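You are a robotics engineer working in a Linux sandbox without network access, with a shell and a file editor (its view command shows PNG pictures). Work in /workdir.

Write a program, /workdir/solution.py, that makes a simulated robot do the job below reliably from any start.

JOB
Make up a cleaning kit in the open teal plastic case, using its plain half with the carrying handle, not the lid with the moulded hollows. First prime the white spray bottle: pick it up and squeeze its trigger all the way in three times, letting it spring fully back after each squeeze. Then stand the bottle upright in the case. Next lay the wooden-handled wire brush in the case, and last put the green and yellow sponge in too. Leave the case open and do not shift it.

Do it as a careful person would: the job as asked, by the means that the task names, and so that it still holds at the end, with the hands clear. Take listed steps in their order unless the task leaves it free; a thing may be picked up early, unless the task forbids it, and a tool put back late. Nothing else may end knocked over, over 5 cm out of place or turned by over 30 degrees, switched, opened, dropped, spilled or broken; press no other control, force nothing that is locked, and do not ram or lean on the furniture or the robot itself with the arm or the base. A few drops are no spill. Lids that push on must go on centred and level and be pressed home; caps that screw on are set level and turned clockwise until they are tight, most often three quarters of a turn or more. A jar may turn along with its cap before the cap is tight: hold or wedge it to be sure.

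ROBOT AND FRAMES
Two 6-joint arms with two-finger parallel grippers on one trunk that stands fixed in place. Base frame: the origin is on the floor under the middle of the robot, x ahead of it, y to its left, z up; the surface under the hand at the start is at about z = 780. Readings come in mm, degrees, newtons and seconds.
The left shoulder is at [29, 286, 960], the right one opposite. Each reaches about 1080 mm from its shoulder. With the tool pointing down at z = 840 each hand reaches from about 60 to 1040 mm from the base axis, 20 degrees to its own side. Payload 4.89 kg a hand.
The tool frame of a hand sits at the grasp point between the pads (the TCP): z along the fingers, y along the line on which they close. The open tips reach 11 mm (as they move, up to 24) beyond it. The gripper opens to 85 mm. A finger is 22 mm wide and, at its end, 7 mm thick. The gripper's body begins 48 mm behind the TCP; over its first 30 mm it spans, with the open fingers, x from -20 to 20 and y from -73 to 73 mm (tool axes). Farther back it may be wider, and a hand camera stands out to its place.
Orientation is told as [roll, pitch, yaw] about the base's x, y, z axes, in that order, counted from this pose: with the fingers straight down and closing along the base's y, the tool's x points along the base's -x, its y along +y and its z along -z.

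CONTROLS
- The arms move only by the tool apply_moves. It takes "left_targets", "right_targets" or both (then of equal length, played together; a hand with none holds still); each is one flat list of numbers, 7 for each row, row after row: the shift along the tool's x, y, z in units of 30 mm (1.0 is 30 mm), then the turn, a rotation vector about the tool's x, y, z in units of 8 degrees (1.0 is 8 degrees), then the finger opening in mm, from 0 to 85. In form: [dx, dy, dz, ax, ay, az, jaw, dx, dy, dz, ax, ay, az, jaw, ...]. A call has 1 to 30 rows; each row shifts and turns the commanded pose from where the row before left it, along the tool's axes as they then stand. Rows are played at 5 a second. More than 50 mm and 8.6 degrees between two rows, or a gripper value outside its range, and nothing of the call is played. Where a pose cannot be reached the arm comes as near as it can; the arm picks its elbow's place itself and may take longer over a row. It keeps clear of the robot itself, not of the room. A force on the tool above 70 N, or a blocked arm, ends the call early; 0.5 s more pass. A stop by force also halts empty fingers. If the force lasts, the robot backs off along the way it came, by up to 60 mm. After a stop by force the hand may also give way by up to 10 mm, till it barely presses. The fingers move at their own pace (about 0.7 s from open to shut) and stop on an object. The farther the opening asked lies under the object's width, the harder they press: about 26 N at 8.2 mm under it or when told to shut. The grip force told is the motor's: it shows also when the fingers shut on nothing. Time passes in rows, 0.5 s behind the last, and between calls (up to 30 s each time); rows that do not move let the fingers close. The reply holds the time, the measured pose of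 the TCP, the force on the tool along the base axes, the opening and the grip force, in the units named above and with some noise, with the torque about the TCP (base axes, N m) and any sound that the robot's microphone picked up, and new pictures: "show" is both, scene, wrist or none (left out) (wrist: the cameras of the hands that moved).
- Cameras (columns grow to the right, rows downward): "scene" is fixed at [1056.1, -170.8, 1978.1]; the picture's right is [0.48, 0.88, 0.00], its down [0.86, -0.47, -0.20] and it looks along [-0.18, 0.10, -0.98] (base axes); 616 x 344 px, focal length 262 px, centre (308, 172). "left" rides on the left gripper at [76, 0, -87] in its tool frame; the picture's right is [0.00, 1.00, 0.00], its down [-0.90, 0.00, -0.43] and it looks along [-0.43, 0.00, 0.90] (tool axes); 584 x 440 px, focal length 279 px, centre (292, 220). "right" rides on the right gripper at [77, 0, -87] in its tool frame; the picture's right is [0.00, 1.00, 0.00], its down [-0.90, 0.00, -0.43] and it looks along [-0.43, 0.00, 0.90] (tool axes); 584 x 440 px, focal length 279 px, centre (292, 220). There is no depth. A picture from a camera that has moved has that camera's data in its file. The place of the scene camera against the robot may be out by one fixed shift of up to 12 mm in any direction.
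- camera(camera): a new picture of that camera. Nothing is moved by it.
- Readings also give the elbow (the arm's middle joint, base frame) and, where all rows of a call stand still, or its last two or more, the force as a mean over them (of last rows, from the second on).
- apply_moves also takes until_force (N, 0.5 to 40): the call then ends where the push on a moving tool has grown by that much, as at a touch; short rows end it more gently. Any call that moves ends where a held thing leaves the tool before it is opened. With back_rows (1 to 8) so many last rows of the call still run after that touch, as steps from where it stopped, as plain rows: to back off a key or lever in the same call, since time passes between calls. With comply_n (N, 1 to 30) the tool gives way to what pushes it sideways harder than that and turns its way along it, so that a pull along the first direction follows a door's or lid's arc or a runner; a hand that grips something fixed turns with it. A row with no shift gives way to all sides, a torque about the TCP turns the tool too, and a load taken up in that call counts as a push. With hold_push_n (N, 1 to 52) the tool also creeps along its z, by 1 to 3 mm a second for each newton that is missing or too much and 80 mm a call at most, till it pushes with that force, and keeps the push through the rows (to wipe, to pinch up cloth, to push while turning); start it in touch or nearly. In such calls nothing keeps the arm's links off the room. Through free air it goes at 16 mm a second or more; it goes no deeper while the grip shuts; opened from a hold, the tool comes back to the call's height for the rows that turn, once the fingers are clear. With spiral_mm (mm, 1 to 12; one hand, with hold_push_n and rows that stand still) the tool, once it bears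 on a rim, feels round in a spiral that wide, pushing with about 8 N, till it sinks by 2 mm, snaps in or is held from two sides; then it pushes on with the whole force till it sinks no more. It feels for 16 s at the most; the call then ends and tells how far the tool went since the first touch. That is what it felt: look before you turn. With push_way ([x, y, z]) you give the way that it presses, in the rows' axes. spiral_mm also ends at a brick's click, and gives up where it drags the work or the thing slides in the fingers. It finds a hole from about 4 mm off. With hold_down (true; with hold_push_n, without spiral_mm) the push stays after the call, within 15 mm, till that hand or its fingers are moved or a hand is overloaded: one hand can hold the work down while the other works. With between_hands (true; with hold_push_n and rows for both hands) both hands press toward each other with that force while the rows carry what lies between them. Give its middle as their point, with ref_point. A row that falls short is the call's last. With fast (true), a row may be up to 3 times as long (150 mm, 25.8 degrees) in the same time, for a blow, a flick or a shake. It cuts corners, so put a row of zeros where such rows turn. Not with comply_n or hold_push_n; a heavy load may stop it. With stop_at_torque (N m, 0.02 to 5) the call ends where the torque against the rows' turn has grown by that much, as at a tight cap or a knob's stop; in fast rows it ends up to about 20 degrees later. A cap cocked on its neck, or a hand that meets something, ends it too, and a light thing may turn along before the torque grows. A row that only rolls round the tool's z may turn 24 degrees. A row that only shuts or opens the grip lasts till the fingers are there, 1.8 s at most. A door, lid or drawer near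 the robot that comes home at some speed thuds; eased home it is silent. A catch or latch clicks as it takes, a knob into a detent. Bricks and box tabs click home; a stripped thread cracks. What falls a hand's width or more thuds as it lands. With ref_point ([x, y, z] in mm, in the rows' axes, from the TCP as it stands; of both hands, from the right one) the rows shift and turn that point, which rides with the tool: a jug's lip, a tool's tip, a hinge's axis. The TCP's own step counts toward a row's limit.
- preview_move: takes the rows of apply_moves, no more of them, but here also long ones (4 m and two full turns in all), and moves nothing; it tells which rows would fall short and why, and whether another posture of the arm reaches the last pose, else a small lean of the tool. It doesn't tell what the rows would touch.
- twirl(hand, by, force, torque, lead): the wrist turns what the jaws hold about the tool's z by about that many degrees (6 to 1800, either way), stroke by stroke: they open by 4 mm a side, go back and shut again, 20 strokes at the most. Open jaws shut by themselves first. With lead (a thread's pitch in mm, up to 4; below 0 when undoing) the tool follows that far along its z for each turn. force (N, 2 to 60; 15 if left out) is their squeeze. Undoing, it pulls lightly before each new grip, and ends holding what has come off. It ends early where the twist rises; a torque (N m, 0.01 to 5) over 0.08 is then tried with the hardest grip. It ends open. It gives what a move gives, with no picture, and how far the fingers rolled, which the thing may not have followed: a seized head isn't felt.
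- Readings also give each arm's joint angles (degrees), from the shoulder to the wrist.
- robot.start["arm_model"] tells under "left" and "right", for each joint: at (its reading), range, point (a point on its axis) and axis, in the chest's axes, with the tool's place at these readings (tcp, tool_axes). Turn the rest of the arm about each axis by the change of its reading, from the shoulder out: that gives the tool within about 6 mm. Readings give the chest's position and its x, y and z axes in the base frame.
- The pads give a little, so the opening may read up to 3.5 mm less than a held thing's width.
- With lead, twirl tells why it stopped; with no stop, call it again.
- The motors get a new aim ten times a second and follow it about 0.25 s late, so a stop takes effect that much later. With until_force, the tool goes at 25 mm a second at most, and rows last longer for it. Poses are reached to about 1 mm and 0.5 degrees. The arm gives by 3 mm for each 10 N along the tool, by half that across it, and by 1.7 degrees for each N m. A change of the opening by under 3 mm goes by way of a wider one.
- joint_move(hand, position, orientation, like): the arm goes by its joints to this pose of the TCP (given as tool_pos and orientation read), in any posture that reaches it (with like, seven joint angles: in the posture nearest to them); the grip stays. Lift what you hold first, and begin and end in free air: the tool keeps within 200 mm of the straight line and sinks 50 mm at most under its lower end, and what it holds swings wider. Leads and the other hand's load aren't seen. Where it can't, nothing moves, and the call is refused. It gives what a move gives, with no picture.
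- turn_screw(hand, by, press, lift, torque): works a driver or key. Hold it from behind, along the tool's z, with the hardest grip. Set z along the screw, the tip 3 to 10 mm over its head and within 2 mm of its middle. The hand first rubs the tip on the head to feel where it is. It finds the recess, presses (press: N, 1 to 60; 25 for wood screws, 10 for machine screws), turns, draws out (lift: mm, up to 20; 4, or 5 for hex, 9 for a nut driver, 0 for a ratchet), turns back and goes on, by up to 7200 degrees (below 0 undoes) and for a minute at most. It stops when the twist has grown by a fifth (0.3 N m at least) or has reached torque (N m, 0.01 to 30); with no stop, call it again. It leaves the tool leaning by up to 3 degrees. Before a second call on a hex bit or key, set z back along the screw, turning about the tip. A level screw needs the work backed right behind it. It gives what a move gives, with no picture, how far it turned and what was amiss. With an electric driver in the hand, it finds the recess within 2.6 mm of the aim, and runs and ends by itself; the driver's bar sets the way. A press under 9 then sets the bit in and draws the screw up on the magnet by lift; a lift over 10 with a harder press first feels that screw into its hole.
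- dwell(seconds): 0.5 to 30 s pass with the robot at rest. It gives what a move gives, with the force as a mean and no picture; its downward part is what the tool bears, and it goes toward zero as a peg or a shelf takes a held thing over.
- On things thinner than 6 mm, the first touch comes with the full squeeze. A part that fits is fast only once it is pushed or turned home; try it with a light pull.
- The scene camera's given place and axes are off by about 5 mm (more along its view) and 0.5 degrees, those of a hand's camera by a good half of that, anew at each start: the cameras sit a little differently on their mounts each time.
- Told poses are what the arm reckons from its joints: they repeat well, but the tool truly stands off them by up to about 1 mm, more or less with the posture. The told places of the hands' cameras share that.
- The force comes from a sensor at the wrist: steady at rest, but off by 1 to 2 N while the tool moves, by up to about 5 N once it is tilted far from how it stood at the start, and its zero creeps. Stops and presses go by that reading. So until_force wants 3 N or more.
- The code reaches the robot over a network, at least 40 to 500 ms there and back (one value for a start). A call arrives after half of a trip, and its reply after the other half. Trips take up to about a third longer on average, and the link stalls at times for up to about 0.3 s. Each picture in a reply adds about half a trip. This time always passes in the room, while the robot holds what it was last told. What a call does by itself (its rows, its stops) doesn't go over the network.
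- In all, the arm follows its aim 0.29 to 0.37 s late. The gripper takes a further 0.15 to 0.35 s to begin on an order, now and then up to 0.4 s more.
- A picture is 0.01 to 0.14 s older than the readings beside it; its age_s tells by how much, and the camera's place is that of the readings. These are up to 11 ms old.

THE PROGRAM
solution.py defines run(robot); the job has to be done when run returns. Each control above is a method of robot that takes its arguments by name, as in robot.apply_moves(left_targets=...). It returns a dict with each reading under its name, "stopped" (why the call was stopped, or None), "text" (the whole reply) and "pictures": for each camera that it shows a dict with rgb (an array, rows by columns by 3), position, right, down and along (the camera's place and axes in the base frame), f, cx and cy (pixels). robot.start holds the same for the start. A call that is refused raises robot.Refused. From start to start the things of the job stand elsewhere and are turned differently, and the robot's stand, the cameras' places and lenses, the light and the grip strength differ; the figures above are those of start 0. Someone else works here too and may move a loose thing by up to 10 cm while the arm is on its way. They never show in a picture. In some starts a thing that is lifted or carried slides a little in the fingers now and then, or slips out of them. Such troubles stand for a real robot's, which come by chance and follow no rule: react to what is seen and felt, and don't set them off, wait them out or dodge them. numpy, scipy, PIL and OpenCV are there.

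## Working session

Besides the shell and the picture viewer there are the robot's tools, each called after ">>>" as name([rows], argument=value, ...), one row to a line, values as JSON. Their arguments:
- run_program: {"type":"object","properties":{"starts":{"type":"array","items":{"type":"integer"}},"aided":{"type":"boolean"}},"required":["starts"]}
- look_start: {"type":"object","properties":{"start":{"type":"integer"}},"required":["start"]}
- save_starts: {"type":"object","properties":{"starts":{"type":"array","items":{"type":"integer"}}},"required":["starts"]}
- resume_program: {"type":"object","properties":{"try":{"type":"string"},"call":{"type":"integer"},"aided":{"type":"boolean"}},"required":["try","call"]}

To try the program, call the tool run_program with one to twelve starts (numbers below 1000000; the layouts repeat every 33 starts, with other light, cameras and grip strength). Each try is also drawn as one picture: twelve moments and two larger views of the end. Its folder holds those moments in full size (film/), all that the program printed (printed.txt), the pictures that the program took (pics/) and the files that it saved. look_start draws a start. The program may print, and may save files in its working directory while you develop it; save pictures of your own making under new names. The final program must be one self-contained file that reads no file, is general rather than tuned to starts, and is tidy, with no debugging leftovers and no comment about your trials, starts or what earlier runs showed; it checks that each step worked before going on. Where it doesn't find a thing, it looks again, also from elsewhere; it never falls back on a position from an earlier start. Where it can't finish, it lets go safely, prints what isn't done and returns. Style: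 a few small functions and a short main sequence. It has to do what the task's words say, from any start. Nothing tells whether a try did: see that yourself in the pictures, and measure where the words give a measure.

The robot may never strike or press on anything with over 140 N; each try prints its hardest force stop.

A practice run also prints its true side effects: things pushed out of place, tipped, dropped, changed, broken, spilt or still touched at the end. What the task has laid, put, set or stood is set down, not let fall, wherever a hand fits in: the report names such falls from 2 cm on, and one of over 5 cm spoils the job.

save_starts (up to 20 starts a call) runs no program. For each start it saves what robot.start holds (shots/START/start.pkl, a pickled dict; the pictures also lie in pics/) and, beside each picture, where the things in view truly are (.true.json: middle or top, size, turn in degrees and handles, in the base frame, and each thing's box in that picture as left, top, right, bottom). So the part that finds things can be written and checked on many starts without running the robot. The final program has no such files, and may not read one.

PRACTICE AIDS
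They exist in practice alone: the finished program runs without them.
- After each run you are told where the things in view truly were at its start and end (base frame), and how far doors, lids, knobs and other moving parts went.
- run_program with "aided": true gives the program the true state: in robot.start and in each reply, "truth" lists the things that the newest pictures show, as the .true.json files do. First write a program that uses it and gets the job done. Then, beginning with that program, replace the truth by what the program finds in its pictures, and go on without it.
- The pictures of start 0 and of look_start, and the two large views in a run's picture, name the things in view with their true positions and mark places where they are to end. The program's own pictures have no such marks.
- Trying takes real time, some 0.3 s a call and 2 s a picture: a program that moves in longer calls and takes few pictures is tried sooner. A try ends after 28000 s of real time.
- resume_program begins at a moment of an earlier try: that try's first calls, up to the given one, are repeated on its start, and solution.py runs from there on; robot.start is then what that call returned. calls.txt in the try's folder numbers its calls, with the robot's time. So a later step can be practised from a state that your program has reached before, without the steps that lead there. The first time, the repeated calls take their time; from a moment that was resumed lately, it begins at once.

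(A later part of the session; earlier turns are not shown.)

View /workdir/view/a.png

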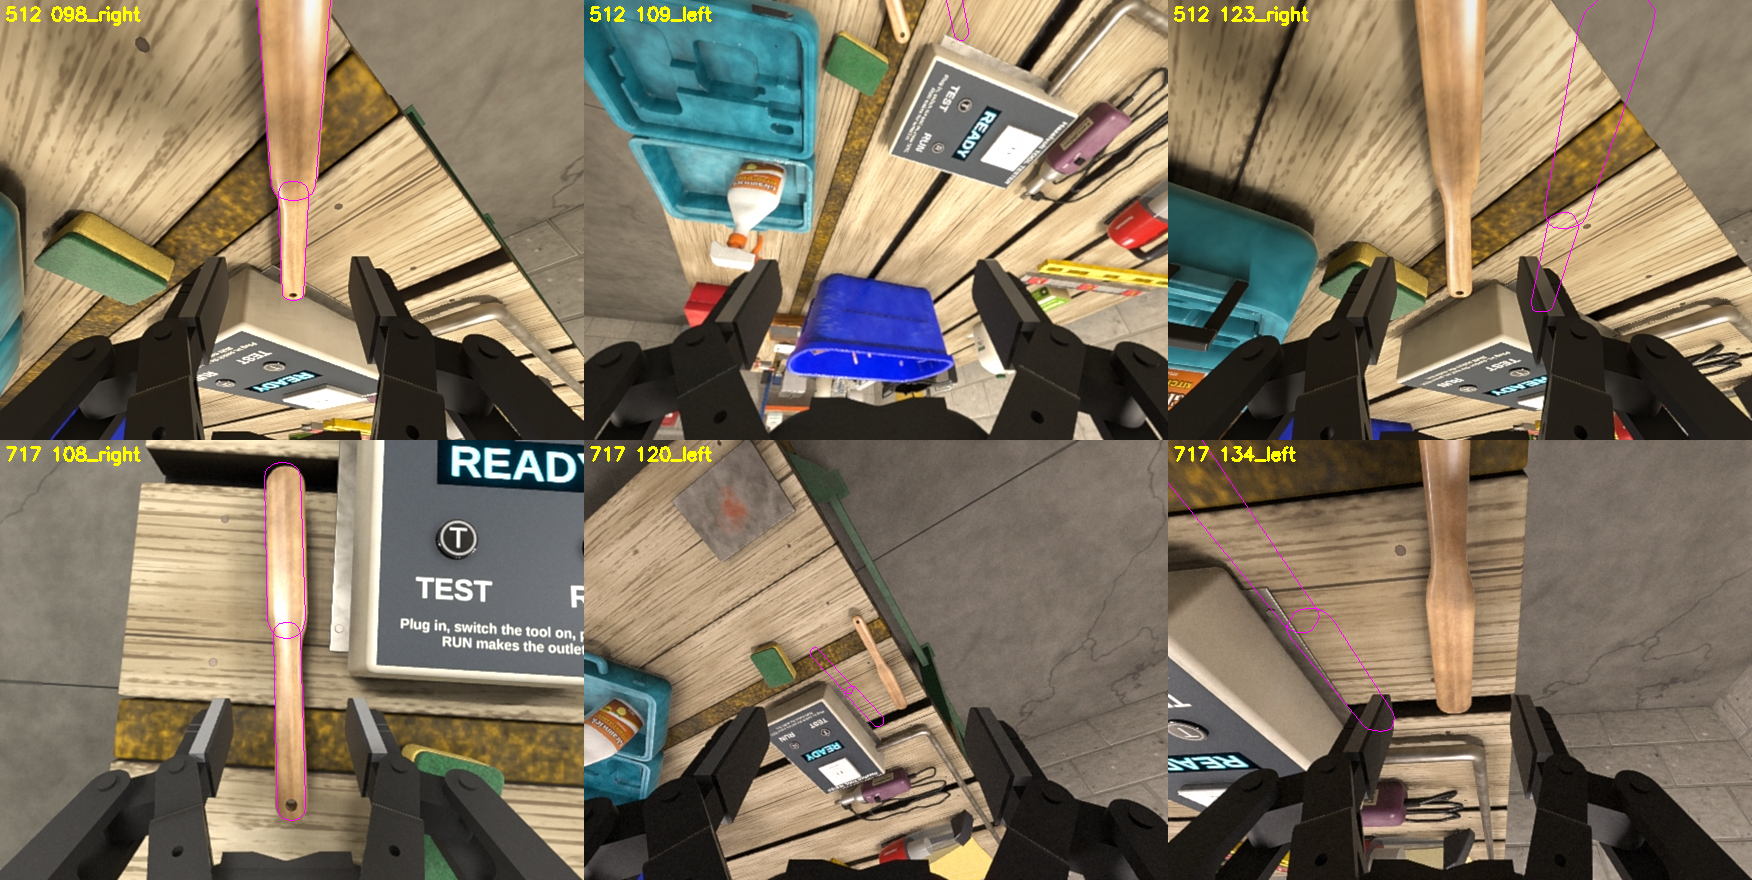

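>>> run_program(starts=[200,201,202,203,204,205,206,207,208,209,210,211])

```text
start 200: the program ran to its end; ended at 299 s after 108 calls; force stops 0; side effects: none; picture: runs/043_start200/film.png
truly, at the start (base frame, mm): spray bottle middle [982.0, 163.0, 915.0], turned -111.0 degrees; teal tool case top [937.0, -314.0, 788.0], turned -166.0 degrees; wire brush middle [651.0, 441.0, 800.0], turned 31.0 degrees; sponge middle [693.0, 170.0, 796.0]; tool case middle [927.0, -281.0, 816.0], turned -163.0 degrees; steel surface plate middle [382.0, 71.0, 786.0], turned -45.0 degrees; tester test key middle [814.0, 322.0, 852.0], slid to -0.0 (shut 0.0, open 2.0)
truly, at the end (base frame, mm): spray bottle middle [982.0, -247.0, 923.0], turned -164.0 degrees; spray bottle trigger middle [1017.0, -237.0, 1013.0], turned to -0.0 degrees (shut 0.0, open 20.0); teal tool case top [937.0, -314.0, 788.0], turned -166.0 degrees; wire brush middle [953.0, -338.0, 808.0], turned 20.0 degrees; sponge middle [840.0, -306.0, 804.0]; tool case middle [927.0, -281.0, 816.0], turned -163.0 degrees
truly, parts that move: tester test key slides from 0 (shut) to 2 (open) mm: -0 at the start, -0 to -0 on the way, -0 at the end; spray bottle trigger turns from 0 (shut) to 20 (open) degrees: -0 at the start, -0 to 20 on the way, -0 at the end; tool case lid turns from 0 (shut) to 175 (open) degrees: 175 at the start, 175 to 175 on the way, 175 at the end; tester run key slides from 0 (shut) to 2 (open) mm: -0 at the start, -0 to -0 on the way, -0 at the end; grinder collet turns from 0 (shut) to 360 (open) degrees: 0 at the start, 0 to 0 on the way, 0 at the end; grinder switch slides from 0 (shut) to 12 (open) mm: 0 at the start, 0 to 0 on the way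, 0 at the end; inner tool case latch turns from 0 (shut) to 100 (open) degrees: 17 at the start, 17 to 17 on the way, 17 at the end; outer tool case latch turns from 0 (shut) to 100 (open) degrees: 17 at the start, 17 to 17 on the way, 17 at the end
The bottle is primed and the kit is packed.

start 201: the program ran to its end; ended at 273 s after 100 calls; force stops 0; side effects: none; picture: runs/043_start201/film.png
truly, at the start (base frame, mm): spray bottle middle [851.0, -15.0, 915.0], turned -137.0 degrees; teal tool case top [904.0, -345.0, 788.0], turned 65.0 degrees; wire brush middle [707.0, -12.0, 800.0], turned 136.0 degrees; sponge middle [764.0, 99.0, 796.0]; tool case middle [936.0, -358.0, 816.0], turned 68.0 degrees; outer tool case latch middle [501.0, -318.0, 894.0], turned to 17.0 degrees (shut 0.0, open 100.0); inner tool case latch middle [598.0, -81.0, 894.0], turned to 17.0 degrees (shut 0.0, open 100.0); steel surface plate middle [453.0, 0.0, 786.0], turned -45.0 degrees; tool case lid middle [687.0, -255.0, 816.0], turned to 175.0 degrees (shut 0.0, open 175.0)
truly, at the end (base frame, mm): spray bottle middle [884.0, -274.0, 923.0], turned -111.0 degrees; spray bottle trigger middle [897.0, -240.0, 1013.0], turned to -0.0 degrees (shut 0.0, open 20.0); teal tool case top [904.0, -345.0, 788.0], turned 65.0 degrees; wire brush middle [935.0, -364.0, 808.0], turned -112.0 degrees; sponge middle [841.0, -408.0, 804.0]; tool case middle [936.0, -358.0, 816.0], turned 68.0 degrees; outer tool case latch middle [501.0, -318.0, 894.0], turned to 17.0 degrees (shut 0.0, open 100.0)
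truly, parts that move: outer tool case latch turns from 0 (shut) to 100 (open) degrees: 17 at the start, 17 to 17 on the way, 17 at the end; inner tool case latch turns from 0 (shut) to 100 (open) degrees: 17 at the start, 17 to 17 on the way, 17 at the end; tool case lid turns from 0 (shut) to 175 (open) degrees: 175 at the start, 175 to 175 on the way, 175 at the end; spray bottle trigger turns from 0 (shut) to 20 (open) degrees: -0 at the start, -0 to 20 on the way, -0 at the end; tester run key slides from 0 (shut) to 2 (open) mm: -0 at the start, -0 to -0 on the way, -0 at the end; tester test key slides from 0 (shut) to 2 (open) mm: -0 at the start, -0 to -0 on the way, -0 at the end
The bottle is primed and the kit is packed.

start 202: the program ran to its end; ended at 2042 s after 646 calls; force stops 0; side effects: none; picture: runs/043_start202/film.png
truly, at the start (base frame, mm): spray bottle middle [687.0, -52.0, 915.0], turned -72.0 degrees; spray bottle trigger middle [676.0, -17.0, 1005.0], turned to -0.0 degrees (shut 0.0, open 20.0); teal tool case top [1075.0, -369.0, 788.0], turned 42.0 degrees; wire brush middle [675.0, 350.0, 800.0], turned -129.0 degrees; sponge middle [799.0, 135.0, 796.0]; tool case middle [1100.0, -393.0, 816.0], turned 46.0 degrees; outer tool case latch middle [712.0, -192.0, 894.0], turned to 17.0 degrees (shut 0.0, open 100.0); steel surface plate middle [488.0, 36.0, 786.0], turned -45.0 degrees
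truly, at the end (base frame, mm): spray bottle middle [1071.0, -292.0, 923.0], turned -133.0 degrees; spray bottle trigger middle [1096.0, -265.0, 1013.0], turned to -0.0 degrees (shut 0.0, open 20.0); teal tool case top [1075.0, -369.0, 788.0], turned 42.0 degrees; wire brush middle [1070.0, -420.0, 828.0], turned -143.0 degrees; sponge middle [799.0, 135.0, 796.0]; tool case middle [1100.0, -393.0, 816.0], turned 46.0 degrees; tool case lid middle [907.0, -204.0, 816.0], turned to 175.0 degrees (shut 0.0, open 175.0); outer tool case latch middle [712.0, -192.0, 894.0], turned to 17.1 degrees (shut 0.0, open 100.0)
truly, parts that move: spray bottle trigger turns from 0 (shut) to 20 (open) degrees: -0 at the start, -0 to 20 on the way, -0 at the end; outer tool case latch turns from 0 (shut) to 100 (open) degrees: 17 at the start, 17 to 17.1 on the way, 17.1 at the end; tool case lid turns from 0 (shut) to 175 (open) degrees: 175 at the start, 175 to 175 on the way, 175 at the end; inner tool case latch turns from 0 (shut) to 100 (open) degrees: 17 at the start, 17 to 17.1 on the way, 17.1 at the end; tester run key slides from 0 (shut) to 2 (open) mm: -0 at the start, -0 to -0 on the way, -0 at the end; tester test key slides from 0 (shut) to 2 (open) mm: -0 at the start, -0 to -0 on the way, -0 at the end
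Setback: the brush is not properly in the case.
Setback: the fingers did not close properly on the brush.
Setback: the brush is not where it was expected.
Setback: the fingers did not close properly on the brush.
Setback: the brush is not where it was expected.
Setback: the brush is not where it was expected.
Setback: the fingers did not close properly on the brush.
Setback: the brush is not where it was expected.
Setback: the fingers did not close properly on the brush.
Setback: the brush is not where it was expected.
Setback: the fingers did not close properly on the brush.
Setback: the brush is not where it was expected.
Setback: the fingers did not close properly on the brush.
Setback: the brush is not where it was expected.
Setback: the fingers did not close properly on the brush.
Setback: the brush is not where it was expected.
Setback: no room to get the brush into the case.
Setback: the brush is not where it was expected.
Setback: the fingers did not close properly on the brush.
Setback: the brush is not where it was expected.
Not finished: 3 of 3 squeezes made; not packed: brush, sponge.

start 203: the program ran to its end; ended at 257 s after 104 calls; force stops 0; side effects: none; picture: runs/043_start203/film.png
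truly, at the start (base frame, mm): spray bottle middle [769.0, -12.0, 915.0], turned 54.0 degrees; spray bottle trigger middle [747.0, -41.0, 1005.0], turned to -0.0 degrees (shut 0.0, open 20.0); teal tool case top [945.0, -271.0, 788.0], turned -88.0 degrees; wire brush middle [554.0, 93.0, 800.0], turned -46.0 degrees; sponge middle [728.0, 134.0, 796.0]; tool case middle [911.0, -273.0, 816.0], turned -85.0 degrees; steel surface plate middle [417.0, 35.0, 786.0], turned -45.0 degrees; tester test key middle [849.0, 286.0, 852.0], slid to -0.0 (shut 0.0, open 2.0)
truly, at the end (base frame, mm): spray bottle middle [984.0, -347.0, 923.0], turned -160.0 degrees; spray bottle trigger middle [1019.0, -334.0, 1013.0], turned to -0.0 degrees (shut 0.0, open 20.0); teal tool case top [945.0, -271.0, 788.0], turned -88.0 degrees; wire brush middle [897.0, -270.0, 808.0], turned -93.0 degrees; sponge middle [978.0, -218.0, 804.0]; tool case middle [911.0, -273.0, 816.0], turned -85.0 degrees
truly, parts that move: spray bottle trigger turns from 0 (shut) to 20 (open) degrees: -0 at the start, -0 to 20 on the way, -0 at the end; tester test key slides from 0 (shut) to 2 (open) mm: -0 at the start, -0 to -0 on the way, -0 at the end; tester run key slides from 0 (shut) to 2 (open) mm: -0 at the start, -0 to -0 on the way, -0 at the end; tool case lid turns from 0 (shut) to 175 (open) degrees: 175 at the start, 175 to 175 on the way, 175 at the end; inner tool case latch turns from 0 (shut) to 100 (open) degrees: 17 at the start, 17 to 17 on the way, 17 at the end; outer tool case latch turns from 0 (shut) to 100 (open) degrees: 17 at the start, 17 to 17 on the way, 17 at the end
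The bottle is primed and the kit is packed.

start 204: the program ran to its end; ended at 414 s after 130 calls; force stops 0; side effects: none; picture: runs/043_start204/film.png
truly, at the start (base frame, mm): spray bottle middle [694.0, -104.0, 915.0], turned 52.0 degrees; spray bottle trigger middle [671.0, -133.0, 1005.0], turned to -0.0 degrees (shut 0.0, open 20.0); teal tool case top [892.0, -324.0, 788.0], turned -68.0 degrees; wire brush middle [788.0, 394.0, 801.0], turned -146.0 degrees; sponge middle [764.0, 99.0, 796.0]; tool case middle [861.0, -339.0, 816.0], turned -64.0 degrees; steel surface plate middle [453.0, 0.0, 786.0], turned -45.0 degrees
truly, at the end (base frame, mm): spray bottle middle [877.0, -245.0, 923.0], turned 131.0 degrees; spray bottle trigger middle [901.0, -273.0, 1013.0], turned to -0.0 degrees (shut 0.0, open 20.0); teal tool case top [892.0, -324.0, 788.0], turned -68.0 degrees; wire brush middle [852.0, -344.0, 808.0], turned -60.0 degrees; sponge middle [952.0, -362.0, 804.0]; tool case middle [861.0, -339.0, 816.0], turned -64.0 degrees
truly, parts that move: spray bottle trigger turns from 0 (shut) to 20 (open) degrees: -0 at the start, -0 to 20 on the way, -0 at the end; tester run key slides from 0 (shut) to 2 (open) mm: -0 at the start, -0 to -0 on the way, -0 at the end; tester test key slides from 0 (shut) to 2 (open) mm: -0 at the start, -0 to -0 on the way, -0 at the end; tool case lid turns from 0 (shut) to 175 (open) degrees: 175 at the start, 175 to 175 on the way, 175 at the end; outer tool case latch turns from 0 (shut) to 100 (open) degrees: 17 at the start, 17 to 17 on the way, 17 at the end; inner tool case latch turns from 0 (shut) to 100 (open) degrees: 17 at the start, 17 to 17 on the way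, 17 at the end; grinder switch slides from 0 (shut) to 12 (open) mm: 0 at the start, 0 to 0 on the way, 0 at the end; grinder collet turns from 0 (shut) to 360 (open) degrees: 0 at the start, 0 to 0 on the way, 0 at the end
Setback: the fingers met something on the way down to the brush.
The bottle is primed and the kit is packed.

start 205: the program ran to its end; ended at 267 s after 105 calls; force stops 0; side effects: none; picture: runs/043_start205/film.png
truly, at the start (base frame, mm): spray bottle middle [874.0, 59.0, 915.0], turned 54.0 degrees; spray bottle trigger middle [853.0, 29.0, 1005.0], turned to -0.0 degrees (shut 0.0, open 20.0); teal tool case top [930.0, -344.0, 788.0], turned -95.0 degrees; wire brush middle [496.0, 146.0, 800.0], turned -47.0 degrees; sponge middle [728.0, 135.0, 796.0]; tool case middle [895.0, -342.0, 816.0], turned -92.0 degrees; steel surface plate middle [417.0, 36.0, 786.0], turned -45.0 degrees; tester test key middle [849.0, 287.0, 852.0], slid to -0.0 (shut 0.0, open 2.0)
truly, at the end (base frame, mm): spray bottle middle [954.0, -426.0, 923.0], turned 178.0 degrees; spray bottle trigger middle [991.0, -427.0, 1013.0], turned to -0.0 degrees (shut 0.0, open 20.0); teal tool case top [930.0, -344.0, 788.0], turned -95.0 degrees; wire brush middle [881.0, -331.0, 808.0], turned -100.0 degrees; sponge middle [961.0, -314.0, 804.0]; tool case middle [895.0, -342.0, 816.0], turned -92.0 degrees
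truly, parts that move: spray bottle trigger turns from 0 (shut) to 20 (open) degrees: -0 at the start, -0 to 20 on the way, -0 at the end; tester test key slides from 0 (shut) to 2 (open) mm: -0 at the start, -0 to -0 on the way, -0 at the end; tester run key slides from 0 (shut) to 2 (open) mm: -0 at the start, -0 to -0 on the way, -0 at the end; tool case lid turns from 0 (shut) to 175 (open) degrees: 175 at the start, 175 to 175 on the way, 175 at the end; inner tool case latch turns from 0 (shut) to 100 (open) degrees: 17 at the start, 17 to 17 on the way, 17 at the end; outer tool case latch turns from 0 (shut) to 100 (open) degrees: 17 at the start, 17 to 17 on the way, 17 at the end
The bottle is primed and the kit is packed.

start 206: the program ran to its end; ended at 2641 s after 662 calls; force stops 0; side effects: spray tipped; spray on the floor; picture: runs/043_start206/film.png
truly, at the start (base frame, mm): spray bottle middle [1074.0, 92.0, 915.0], turned 164.0 degrees; teal tool case top [992.0, -400.0, 788.0], turned -152.0 degrees; wire brush middle [564.0, 150.0, 800.0], turned 168.0 degrees; sponge middle [764.0, 99.0, 796.0]; tool case middle [974.0, -371.0, 816.0], turned -149.0 degrees; steel surface plate middle [453.0, 0.0, 786.0], turned -45.0 degrees
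truly, at the end (base frame, mm): spray bottle middle [353.0, -944.0, 27.0], turned -12.0 degrees; teal tool case top [992.0, -400.0, 788.0], turned -152.0 degrees; wire brush middle [564.0, 150.0, 800.0], turned 168.0 degrees; sponge middle [764.0, 99.0, 796.0]; tool case middle [974.0, -371.0, 816.0], turned -149.0 degrees
truly, parts that move: spray bottle trigger turns from 0 (shut) to 20 (open) degrees: -0 at the start, -0 to -0 on the way, -0 at the end; tester run key slides from 0 (shut) to 2 (open) mm: -0 at the start, -0 to -0 on the way, -0 at the end; tester test key slides from 0 (shut) to 2 (open) mm: -0 at the start, -0 to -0 on the way, -0 at the end; grinder collet turns from 0 (shut) to 360 (open) degrees: 0 at the start, 0 to 0 on the way, 0 at the end; grinder switch slides from 0 (shut) to 12 (open) mm: 0 at the start, 0 to 0 on the way, 0 at the end
Setback: the bottle is no longer between the fingers.
Setback: the bottle is no longer between the fingers.
Setback: the bottle is no longer between the fingers.
Setback: cannot see the bottle.
Setback: cannot see the bottle.
Setback: cannot see the bottle.
Setback: cannot see the bottle.
Setback: the fallen bottle is not where it was expected.
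Setback: cannot see the bottle.
Setback: cannot see the bottle.
Setback: cannot see the bottle.
Setback: cannot see the bottle.
Setback: cannot see the bottle.
Setback: neither hand can stand the fallen bottle up.
Setback: cannot see the bottle.
Setback: cannot see the bottle.
Setback: cannot see the bottle.
Setback: cannot see the bottle.
Setback: cannot see the bottle.
Setback: cannot see the bottle.
Not finished: 0 of 3 squeezes made; not packed: bottle, brush, sponge.

start 207: the program ran to its end; ended at 386 s after 140 calls; force stops 0; side effects: none; picture: runs/043_start207/film.png
truly, at the start (base frame, mm): spray bottle middle [1039.0, 175.0, 915.0], turned 107.0 degrees; teal tool case top [920.0, -367.0, 788.0], turned 146.0 degrees; wire brush middle [607.0, 354.0, 800.0], turned -128.0 degrees; sponge middle [764.0, 170.0, 796.0]; tool case middle [938.0, -337.0, 816.0], turned 149.0 degrees; tester test key middle [885.0, 322.0, 852.0], slid to -0.0 (shut 0.0, open 2.0); steel surface plate middle [453.0, 71.0, 786.0], turned -45.0 degrees; tester run key middle [951.0, 255.0, 852.0], slid to -0.0 (shut 0.0, open 2.0)
truly, at the end (base frame, mm): spray bottle middle [971.0, -445.0, 923.0], turned 149.0 degrees; teal tool case top [920.0, -367.0, 788.0], turned 146.0 degrees; wire brush middle [945.0, -343.0, 802.0], turned 149.0 degrees; sponge middle [849.0, -372.0, 804.0]; tool case middle [938.0, -337.0, 816.0], turned 149.0 degrees; inner tool case latch middle [613.0, -629.0, 894.0], turned to 17.0 degrees (shut 0.0, open 100.0)
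truly, parts that move: tester test key slides from 0 (shut) to 2 (open) mm: -0 at the start, -0 to -0 on the way, -0 at the end; tester run key slides from 0 (shut) to 2 (open) mm: -0 at the start, -0 to -0 on the way, -0 at the end; spray bottle trigger turns from 0 (shut) to 20 (open) degrees: -0 at the start, -0 to 20 on the way, -0 at the end; tool case lid turns from 0 (shut) to 175 (open) degrees: 175 at the start, 175 to 175 on the way, 175 at the end; inner tool case latch turns from 0 (shut) to 100 (open) degrees: 17 at the start, 17 to 17 on the way, 17 at the end; grinder collet turns from 0 (shut) to 360 (open) degrees: 0 at the start, 0 to 0 on the way, 0 at the end; outer tool case latch turns from 0 (shut) to 100 (open) degrees: 17 at the start, 17 to 17 on the way, 17 at the end
Setback: the brush is no longer between the fingers.
The bottle is primed and the kit is packed.

start 208: the program ran to its end; ended at 248 s after 90 calls; force stops 0; side effects: none; picture: runs/043_start208/film.png
truly, at the start (base frame, mm): spray bottle middle [604.0, -14.0, 915.0], turned 135.0 degrees; teal tool case top [954.0, -406.0, 788.0], turned -9.0 degrees; wire brush middle [581.0, 219.0, 800.0], turned 73.0 degrees; sponge middle [728.0, 135.0, 796.0]; tool case middle [951.0, -440.0, 816.0], turned -5.0 degrees; steel surface plate middle [417.0, 36.0, 786.0], turned -45.0 degrees; tester test key middle [849.0, 287.0, 852.0], slid to -0.0 (shut 0.0, open 2.0); outer tool case latch middle [862.0, -12.0, 894.0], turned to 17.0 degrees (shut 0.0, open 100.0)
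truly, at the end (base frame, mm): spray bottle middle [1014.0, -361.0, 923.0], turned 175.0 degrees; spray bottle trigger middle [1051.0, -364.0, 1013.0], turned to -0.0 degrees (shut 0.0, open 20.0); teal tool case top [954.0, -406.0, 788.0], turned -9.0 degrees; wire brush middle [943.0, -441.0, 808.0], turned 175.0 degrees; sponge middle [876.0, -359.0, 804.0]; tool case middle [951.0, -440.0, 816.0], turned -5.0 degrees
truly, parts that move: tester test key slides from 0 (shut) to 2 (open) mm: -0 at the start, -0 to -0 on the way, -0 at the end; outer tool case latch turns from 0 (shut) to 100 (open) degrees: 17 at the start, 17 to 17 on the way, 17 at the end; spray bottle trigger turns from 0 (shut) to 20 (open) degrees: -0 at the start, -0 to 20 on the way, -0 at the end; tool case lid turns from 0 (shut) to 175 (open) degrees: 175 at the start, 175 to 175 on the way, 175 at the end; tester run key slides from 0 (shut) to 2 (open) mm: -0 at the start, -0 to -0 on the way, -0 at the end; inner tool case latch turns from 0 (shut) to 100 (open) degrees: 17 at the start, 17 to 17 on the way, 17 at the end
The bottle is primed and the kit is packed.

start 209: the program ran to its end; ended at 305 s after 111 calls; force stops 0; side effects: none; picture: runs/043_start209/film.png
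truly, at the start (base frame, mm): spray bottle middle [781.0, -85.0, 915.0], turned 136.0 degrees; spray bottle trigger middle [807.0, -111.0, 1005.0], turned to -0.0 degrees (shut 0.0, open 20.0); teal tool case top [926.0, -330.0, 788.0], turned 128.0 degrees; wire brush middle [648.0, 300.0, 800.0], turned -96.0 degrees; sponge middle [728.0, 134.0, 796.0]; tool case middle [953.0, -307.0, 816.0], turned 131.0 degrees; inner tool case latch middle [553.0, -484.0, 894.0], turned to 17.0 degrees (shut 0.0, open 100.0); tool case lid middle [748.0, -483.0, 816.0], turned to 175.0 degrees (shut 0.0, open 175.0); outer tool case latch middle [721.0, -677.0, 894.0], turned to 17.0 degrees (shut 0.0, open 100.0); steel surface plate middle [417.0, 35.0, 786.0], turned -45.0 degrees
truly, at the end (base frame, mm): spray bottle middle [956.0, -430.0, 923.0], turned 146.0 degrees; teal tool case top [926.0, -330.0, 788.0], turned 128.0 degrees; wire brush middle [957.0, -309.0, 808.0], turned 131.0 degrees; sponge middle [859.0, -307.0, 804.0]; tool case middle [953.0, -307.0, 816.0], turned 131.0 degrees; inner tool case latch middle [553.0, -484.0, 894.0], turned to 17.0 degrees (shut 0.0, open 100.0)
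truly, parts that move: spray bottle trigger turns from 0 (shut) to 20 (open) degrees: -0 at the start, -0 to 20 on the way, -0 at the end; inner tool case latch turns from 0 (shut) to 100 (open) degrees: 17 at the start, 17 to 17 on the way, 17 at the end; tool case lid turns from 0 (shut) to 175 (open) degrees: 175 at the start, 175 to 175 on the way, 175 at the end; outer tool case latch turns from 0 (shut) to 100 (open) degrees: 17 at the start, 17 to 17 on the way, 17 at the end; tester run key slides from 0 (shut) to 2 (open) mm: -0 at the start, -0 to -0 on the way, -0 at the end; tester test key slides from 0 (shut) to 2 (open) mm: -0 at the start, -0 to -0 on the way, -0 at the end
Setback: the fingers met something on the way down to the brush.
The bottle is primed and the kit is packed.

start 210: the program ran to its end; ended at 475 s after 164 calls; force stops 0; side effects: none; picture: runs/043_start210/film.png
truly, at the start (base frame, mm): spray bottle middle [652.0, -59.0, 915.0], turned 103.0 degrees; spray bottle trigger middle [660.0, -95.0, 1005.0], turned to -0.0 degrees (shut 0.0, open 20.0); teal tool case top [918.0, -389.0, 788.0], turned -135.0 degrees; wire brush middle [693.0, 379.0, 800.0], turned -125.0 degrees; sponge middle [728.0, 134.0, 796.0]; tool case middle [892.0, -366.0, 816.0], turned -132.0 degrees; steel surface plate middle [417.0, 35.0, 786.0], turned -45.0 degrees; tester test key middle [849.0, 286.0, 852.0], slid to -0.0 (shut 0.0, open 2.0); tester run key middle [916.0, 220.0, 852.0], slid to -0.0 (shut 0.0, open 2.0)
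truly, at the end (base frame, mm): spray bottle middle [996.0, -352.0, 923.0], turned -147.0 degrees; spray bottle trigger middle [1027.0, -332.0, 1013.0], turned to -0.0 degrees (shut 0.0, open 20.0); teal tool case top [918.0, -389.0, 788.0], turned -135.0 degrees; wire brush middle [887.0, -364.0, 802.0], turned -133.0 degrees; sponge middle [902.0, -460.0, 804.0]; tool case middle [892.0, -366.0, 816.0], turned -132.0 degrees
truly, parts that move: spray bottle trigger turns from 0 (shut) to 20 (open) degrees: -0 at the start, -0 to 20 on the way, -0 at the end; tester test key slides from 0 (shut) to 2 (open) mm: -0 at the start, -0 to -0 on the way, -0 at the end; tester run key slides from 0 (shut) to 2 (open) mm: -0 at the start, -0 to -0 on the way, -0 at the end; tool case lid turns from 0 (shut) to 175 (open) degrees: 175 at the start, 175 to 175 on the way, 175 at the end; outer tool case latch turns from 0 (shut) to 100 (open) degrees: 17 at the start, 17 to 17 on the way, 17 at the end; inner tool case latch turns from 0 (shut) to 100 (open) degrees: 17 at the start, 17 to 17 on the way, 17 at the end; carton end flap turns from -70 (shut) to 40 (open) degrees: -0.1 at the start, -0.1 to -0.1 on the way, -0.1 at the end; grinder switch slides from 0 (shut) to 12 (open) mm: 0 at the start, 0 to 0 on the way, 0 at the end
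Setback: the bottle is no longer between the fingers.
Setback: the fingers met something on the way down to the brush.
Setback: the brush is no longer between the fingers.
The bottle is primed and the kit is packed.

start 211: the program ran to its end; ended at 217 s after 88 calls; force stops 0; side effects: none; picture: runs/043_start211/film.png
truly, at the start (base frame, mm): spray bottle middle [635.0, 0.0, 915.0], turned -180.0 degrees; spray bottle trigger middle [671.0, 0.0, 1005.0], turned to -0.0 degrees (shut 0.0, open 20.0); teal tool case top [851.0, -248.0, 788.0], turned -112.0 degrees; wire brush middle [589.0, 239.0, 800.0], turned 50.0 degrees; sponge middle [728.0, 135.0, 796.0]; tool case middle [819.0, -237.0, 816.0], turned -109.0 degrees; steel surface plate middle [417.0, 36.0, 786.0], turned -45.0 degrees; tester test key middle [849.0, 287.0, 852.0], slid to -0.0 (shut 0.0, open 2.0)
truly, at the end (base frame, mm): spray bottle middle [873.0, -316.0, 923.0], turned -109.0 degrees; spray bottle trigger middle [886.0, -281.0, 1013.0], turned to -0.0 degrees (shut 0.0, open 20.0); teal tool case top [851.0, -248.0, 788.0], turned -112.0 degrees; wire brush middle [817.0, -231.0, 808.0], turned 70.0 degrees; sponge middle [914.0, -186.0, 804.0]; tool case middle [819.0, -237.0, 816.0], turned -109.0 degrees
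truly, parts that move: spray bottle trigger turns from 0 (shut) to 20 (open) degrees: -0 at the start, -0 to 20 on the way, -0 at the end; tester test key slides from 0 (shut) to 2 (open) mm: -0 at the start, -0 to -0 on the way, -0 at the end; tester run key slides from 0 (shut) to 2 (open) mm: -0 at the start, -0 to -0 on the way, -0 at the end; tool case lid turns from 0 (shut) to 175 (open) degrees: 175 at the start, 175 to 175 on the way, 175 at the end; inner tool case latch turns from 0 (shut) to 100 (open) degrees: 17 at the start, 17 to 17 on the way, 17 at the end; outer tool case latch turns from 0 (shut) to 100 (open) degrees: 17 at the start, 17 to 17 on the way, 17 at the end
The bottle is primed and the kit is packed.
```

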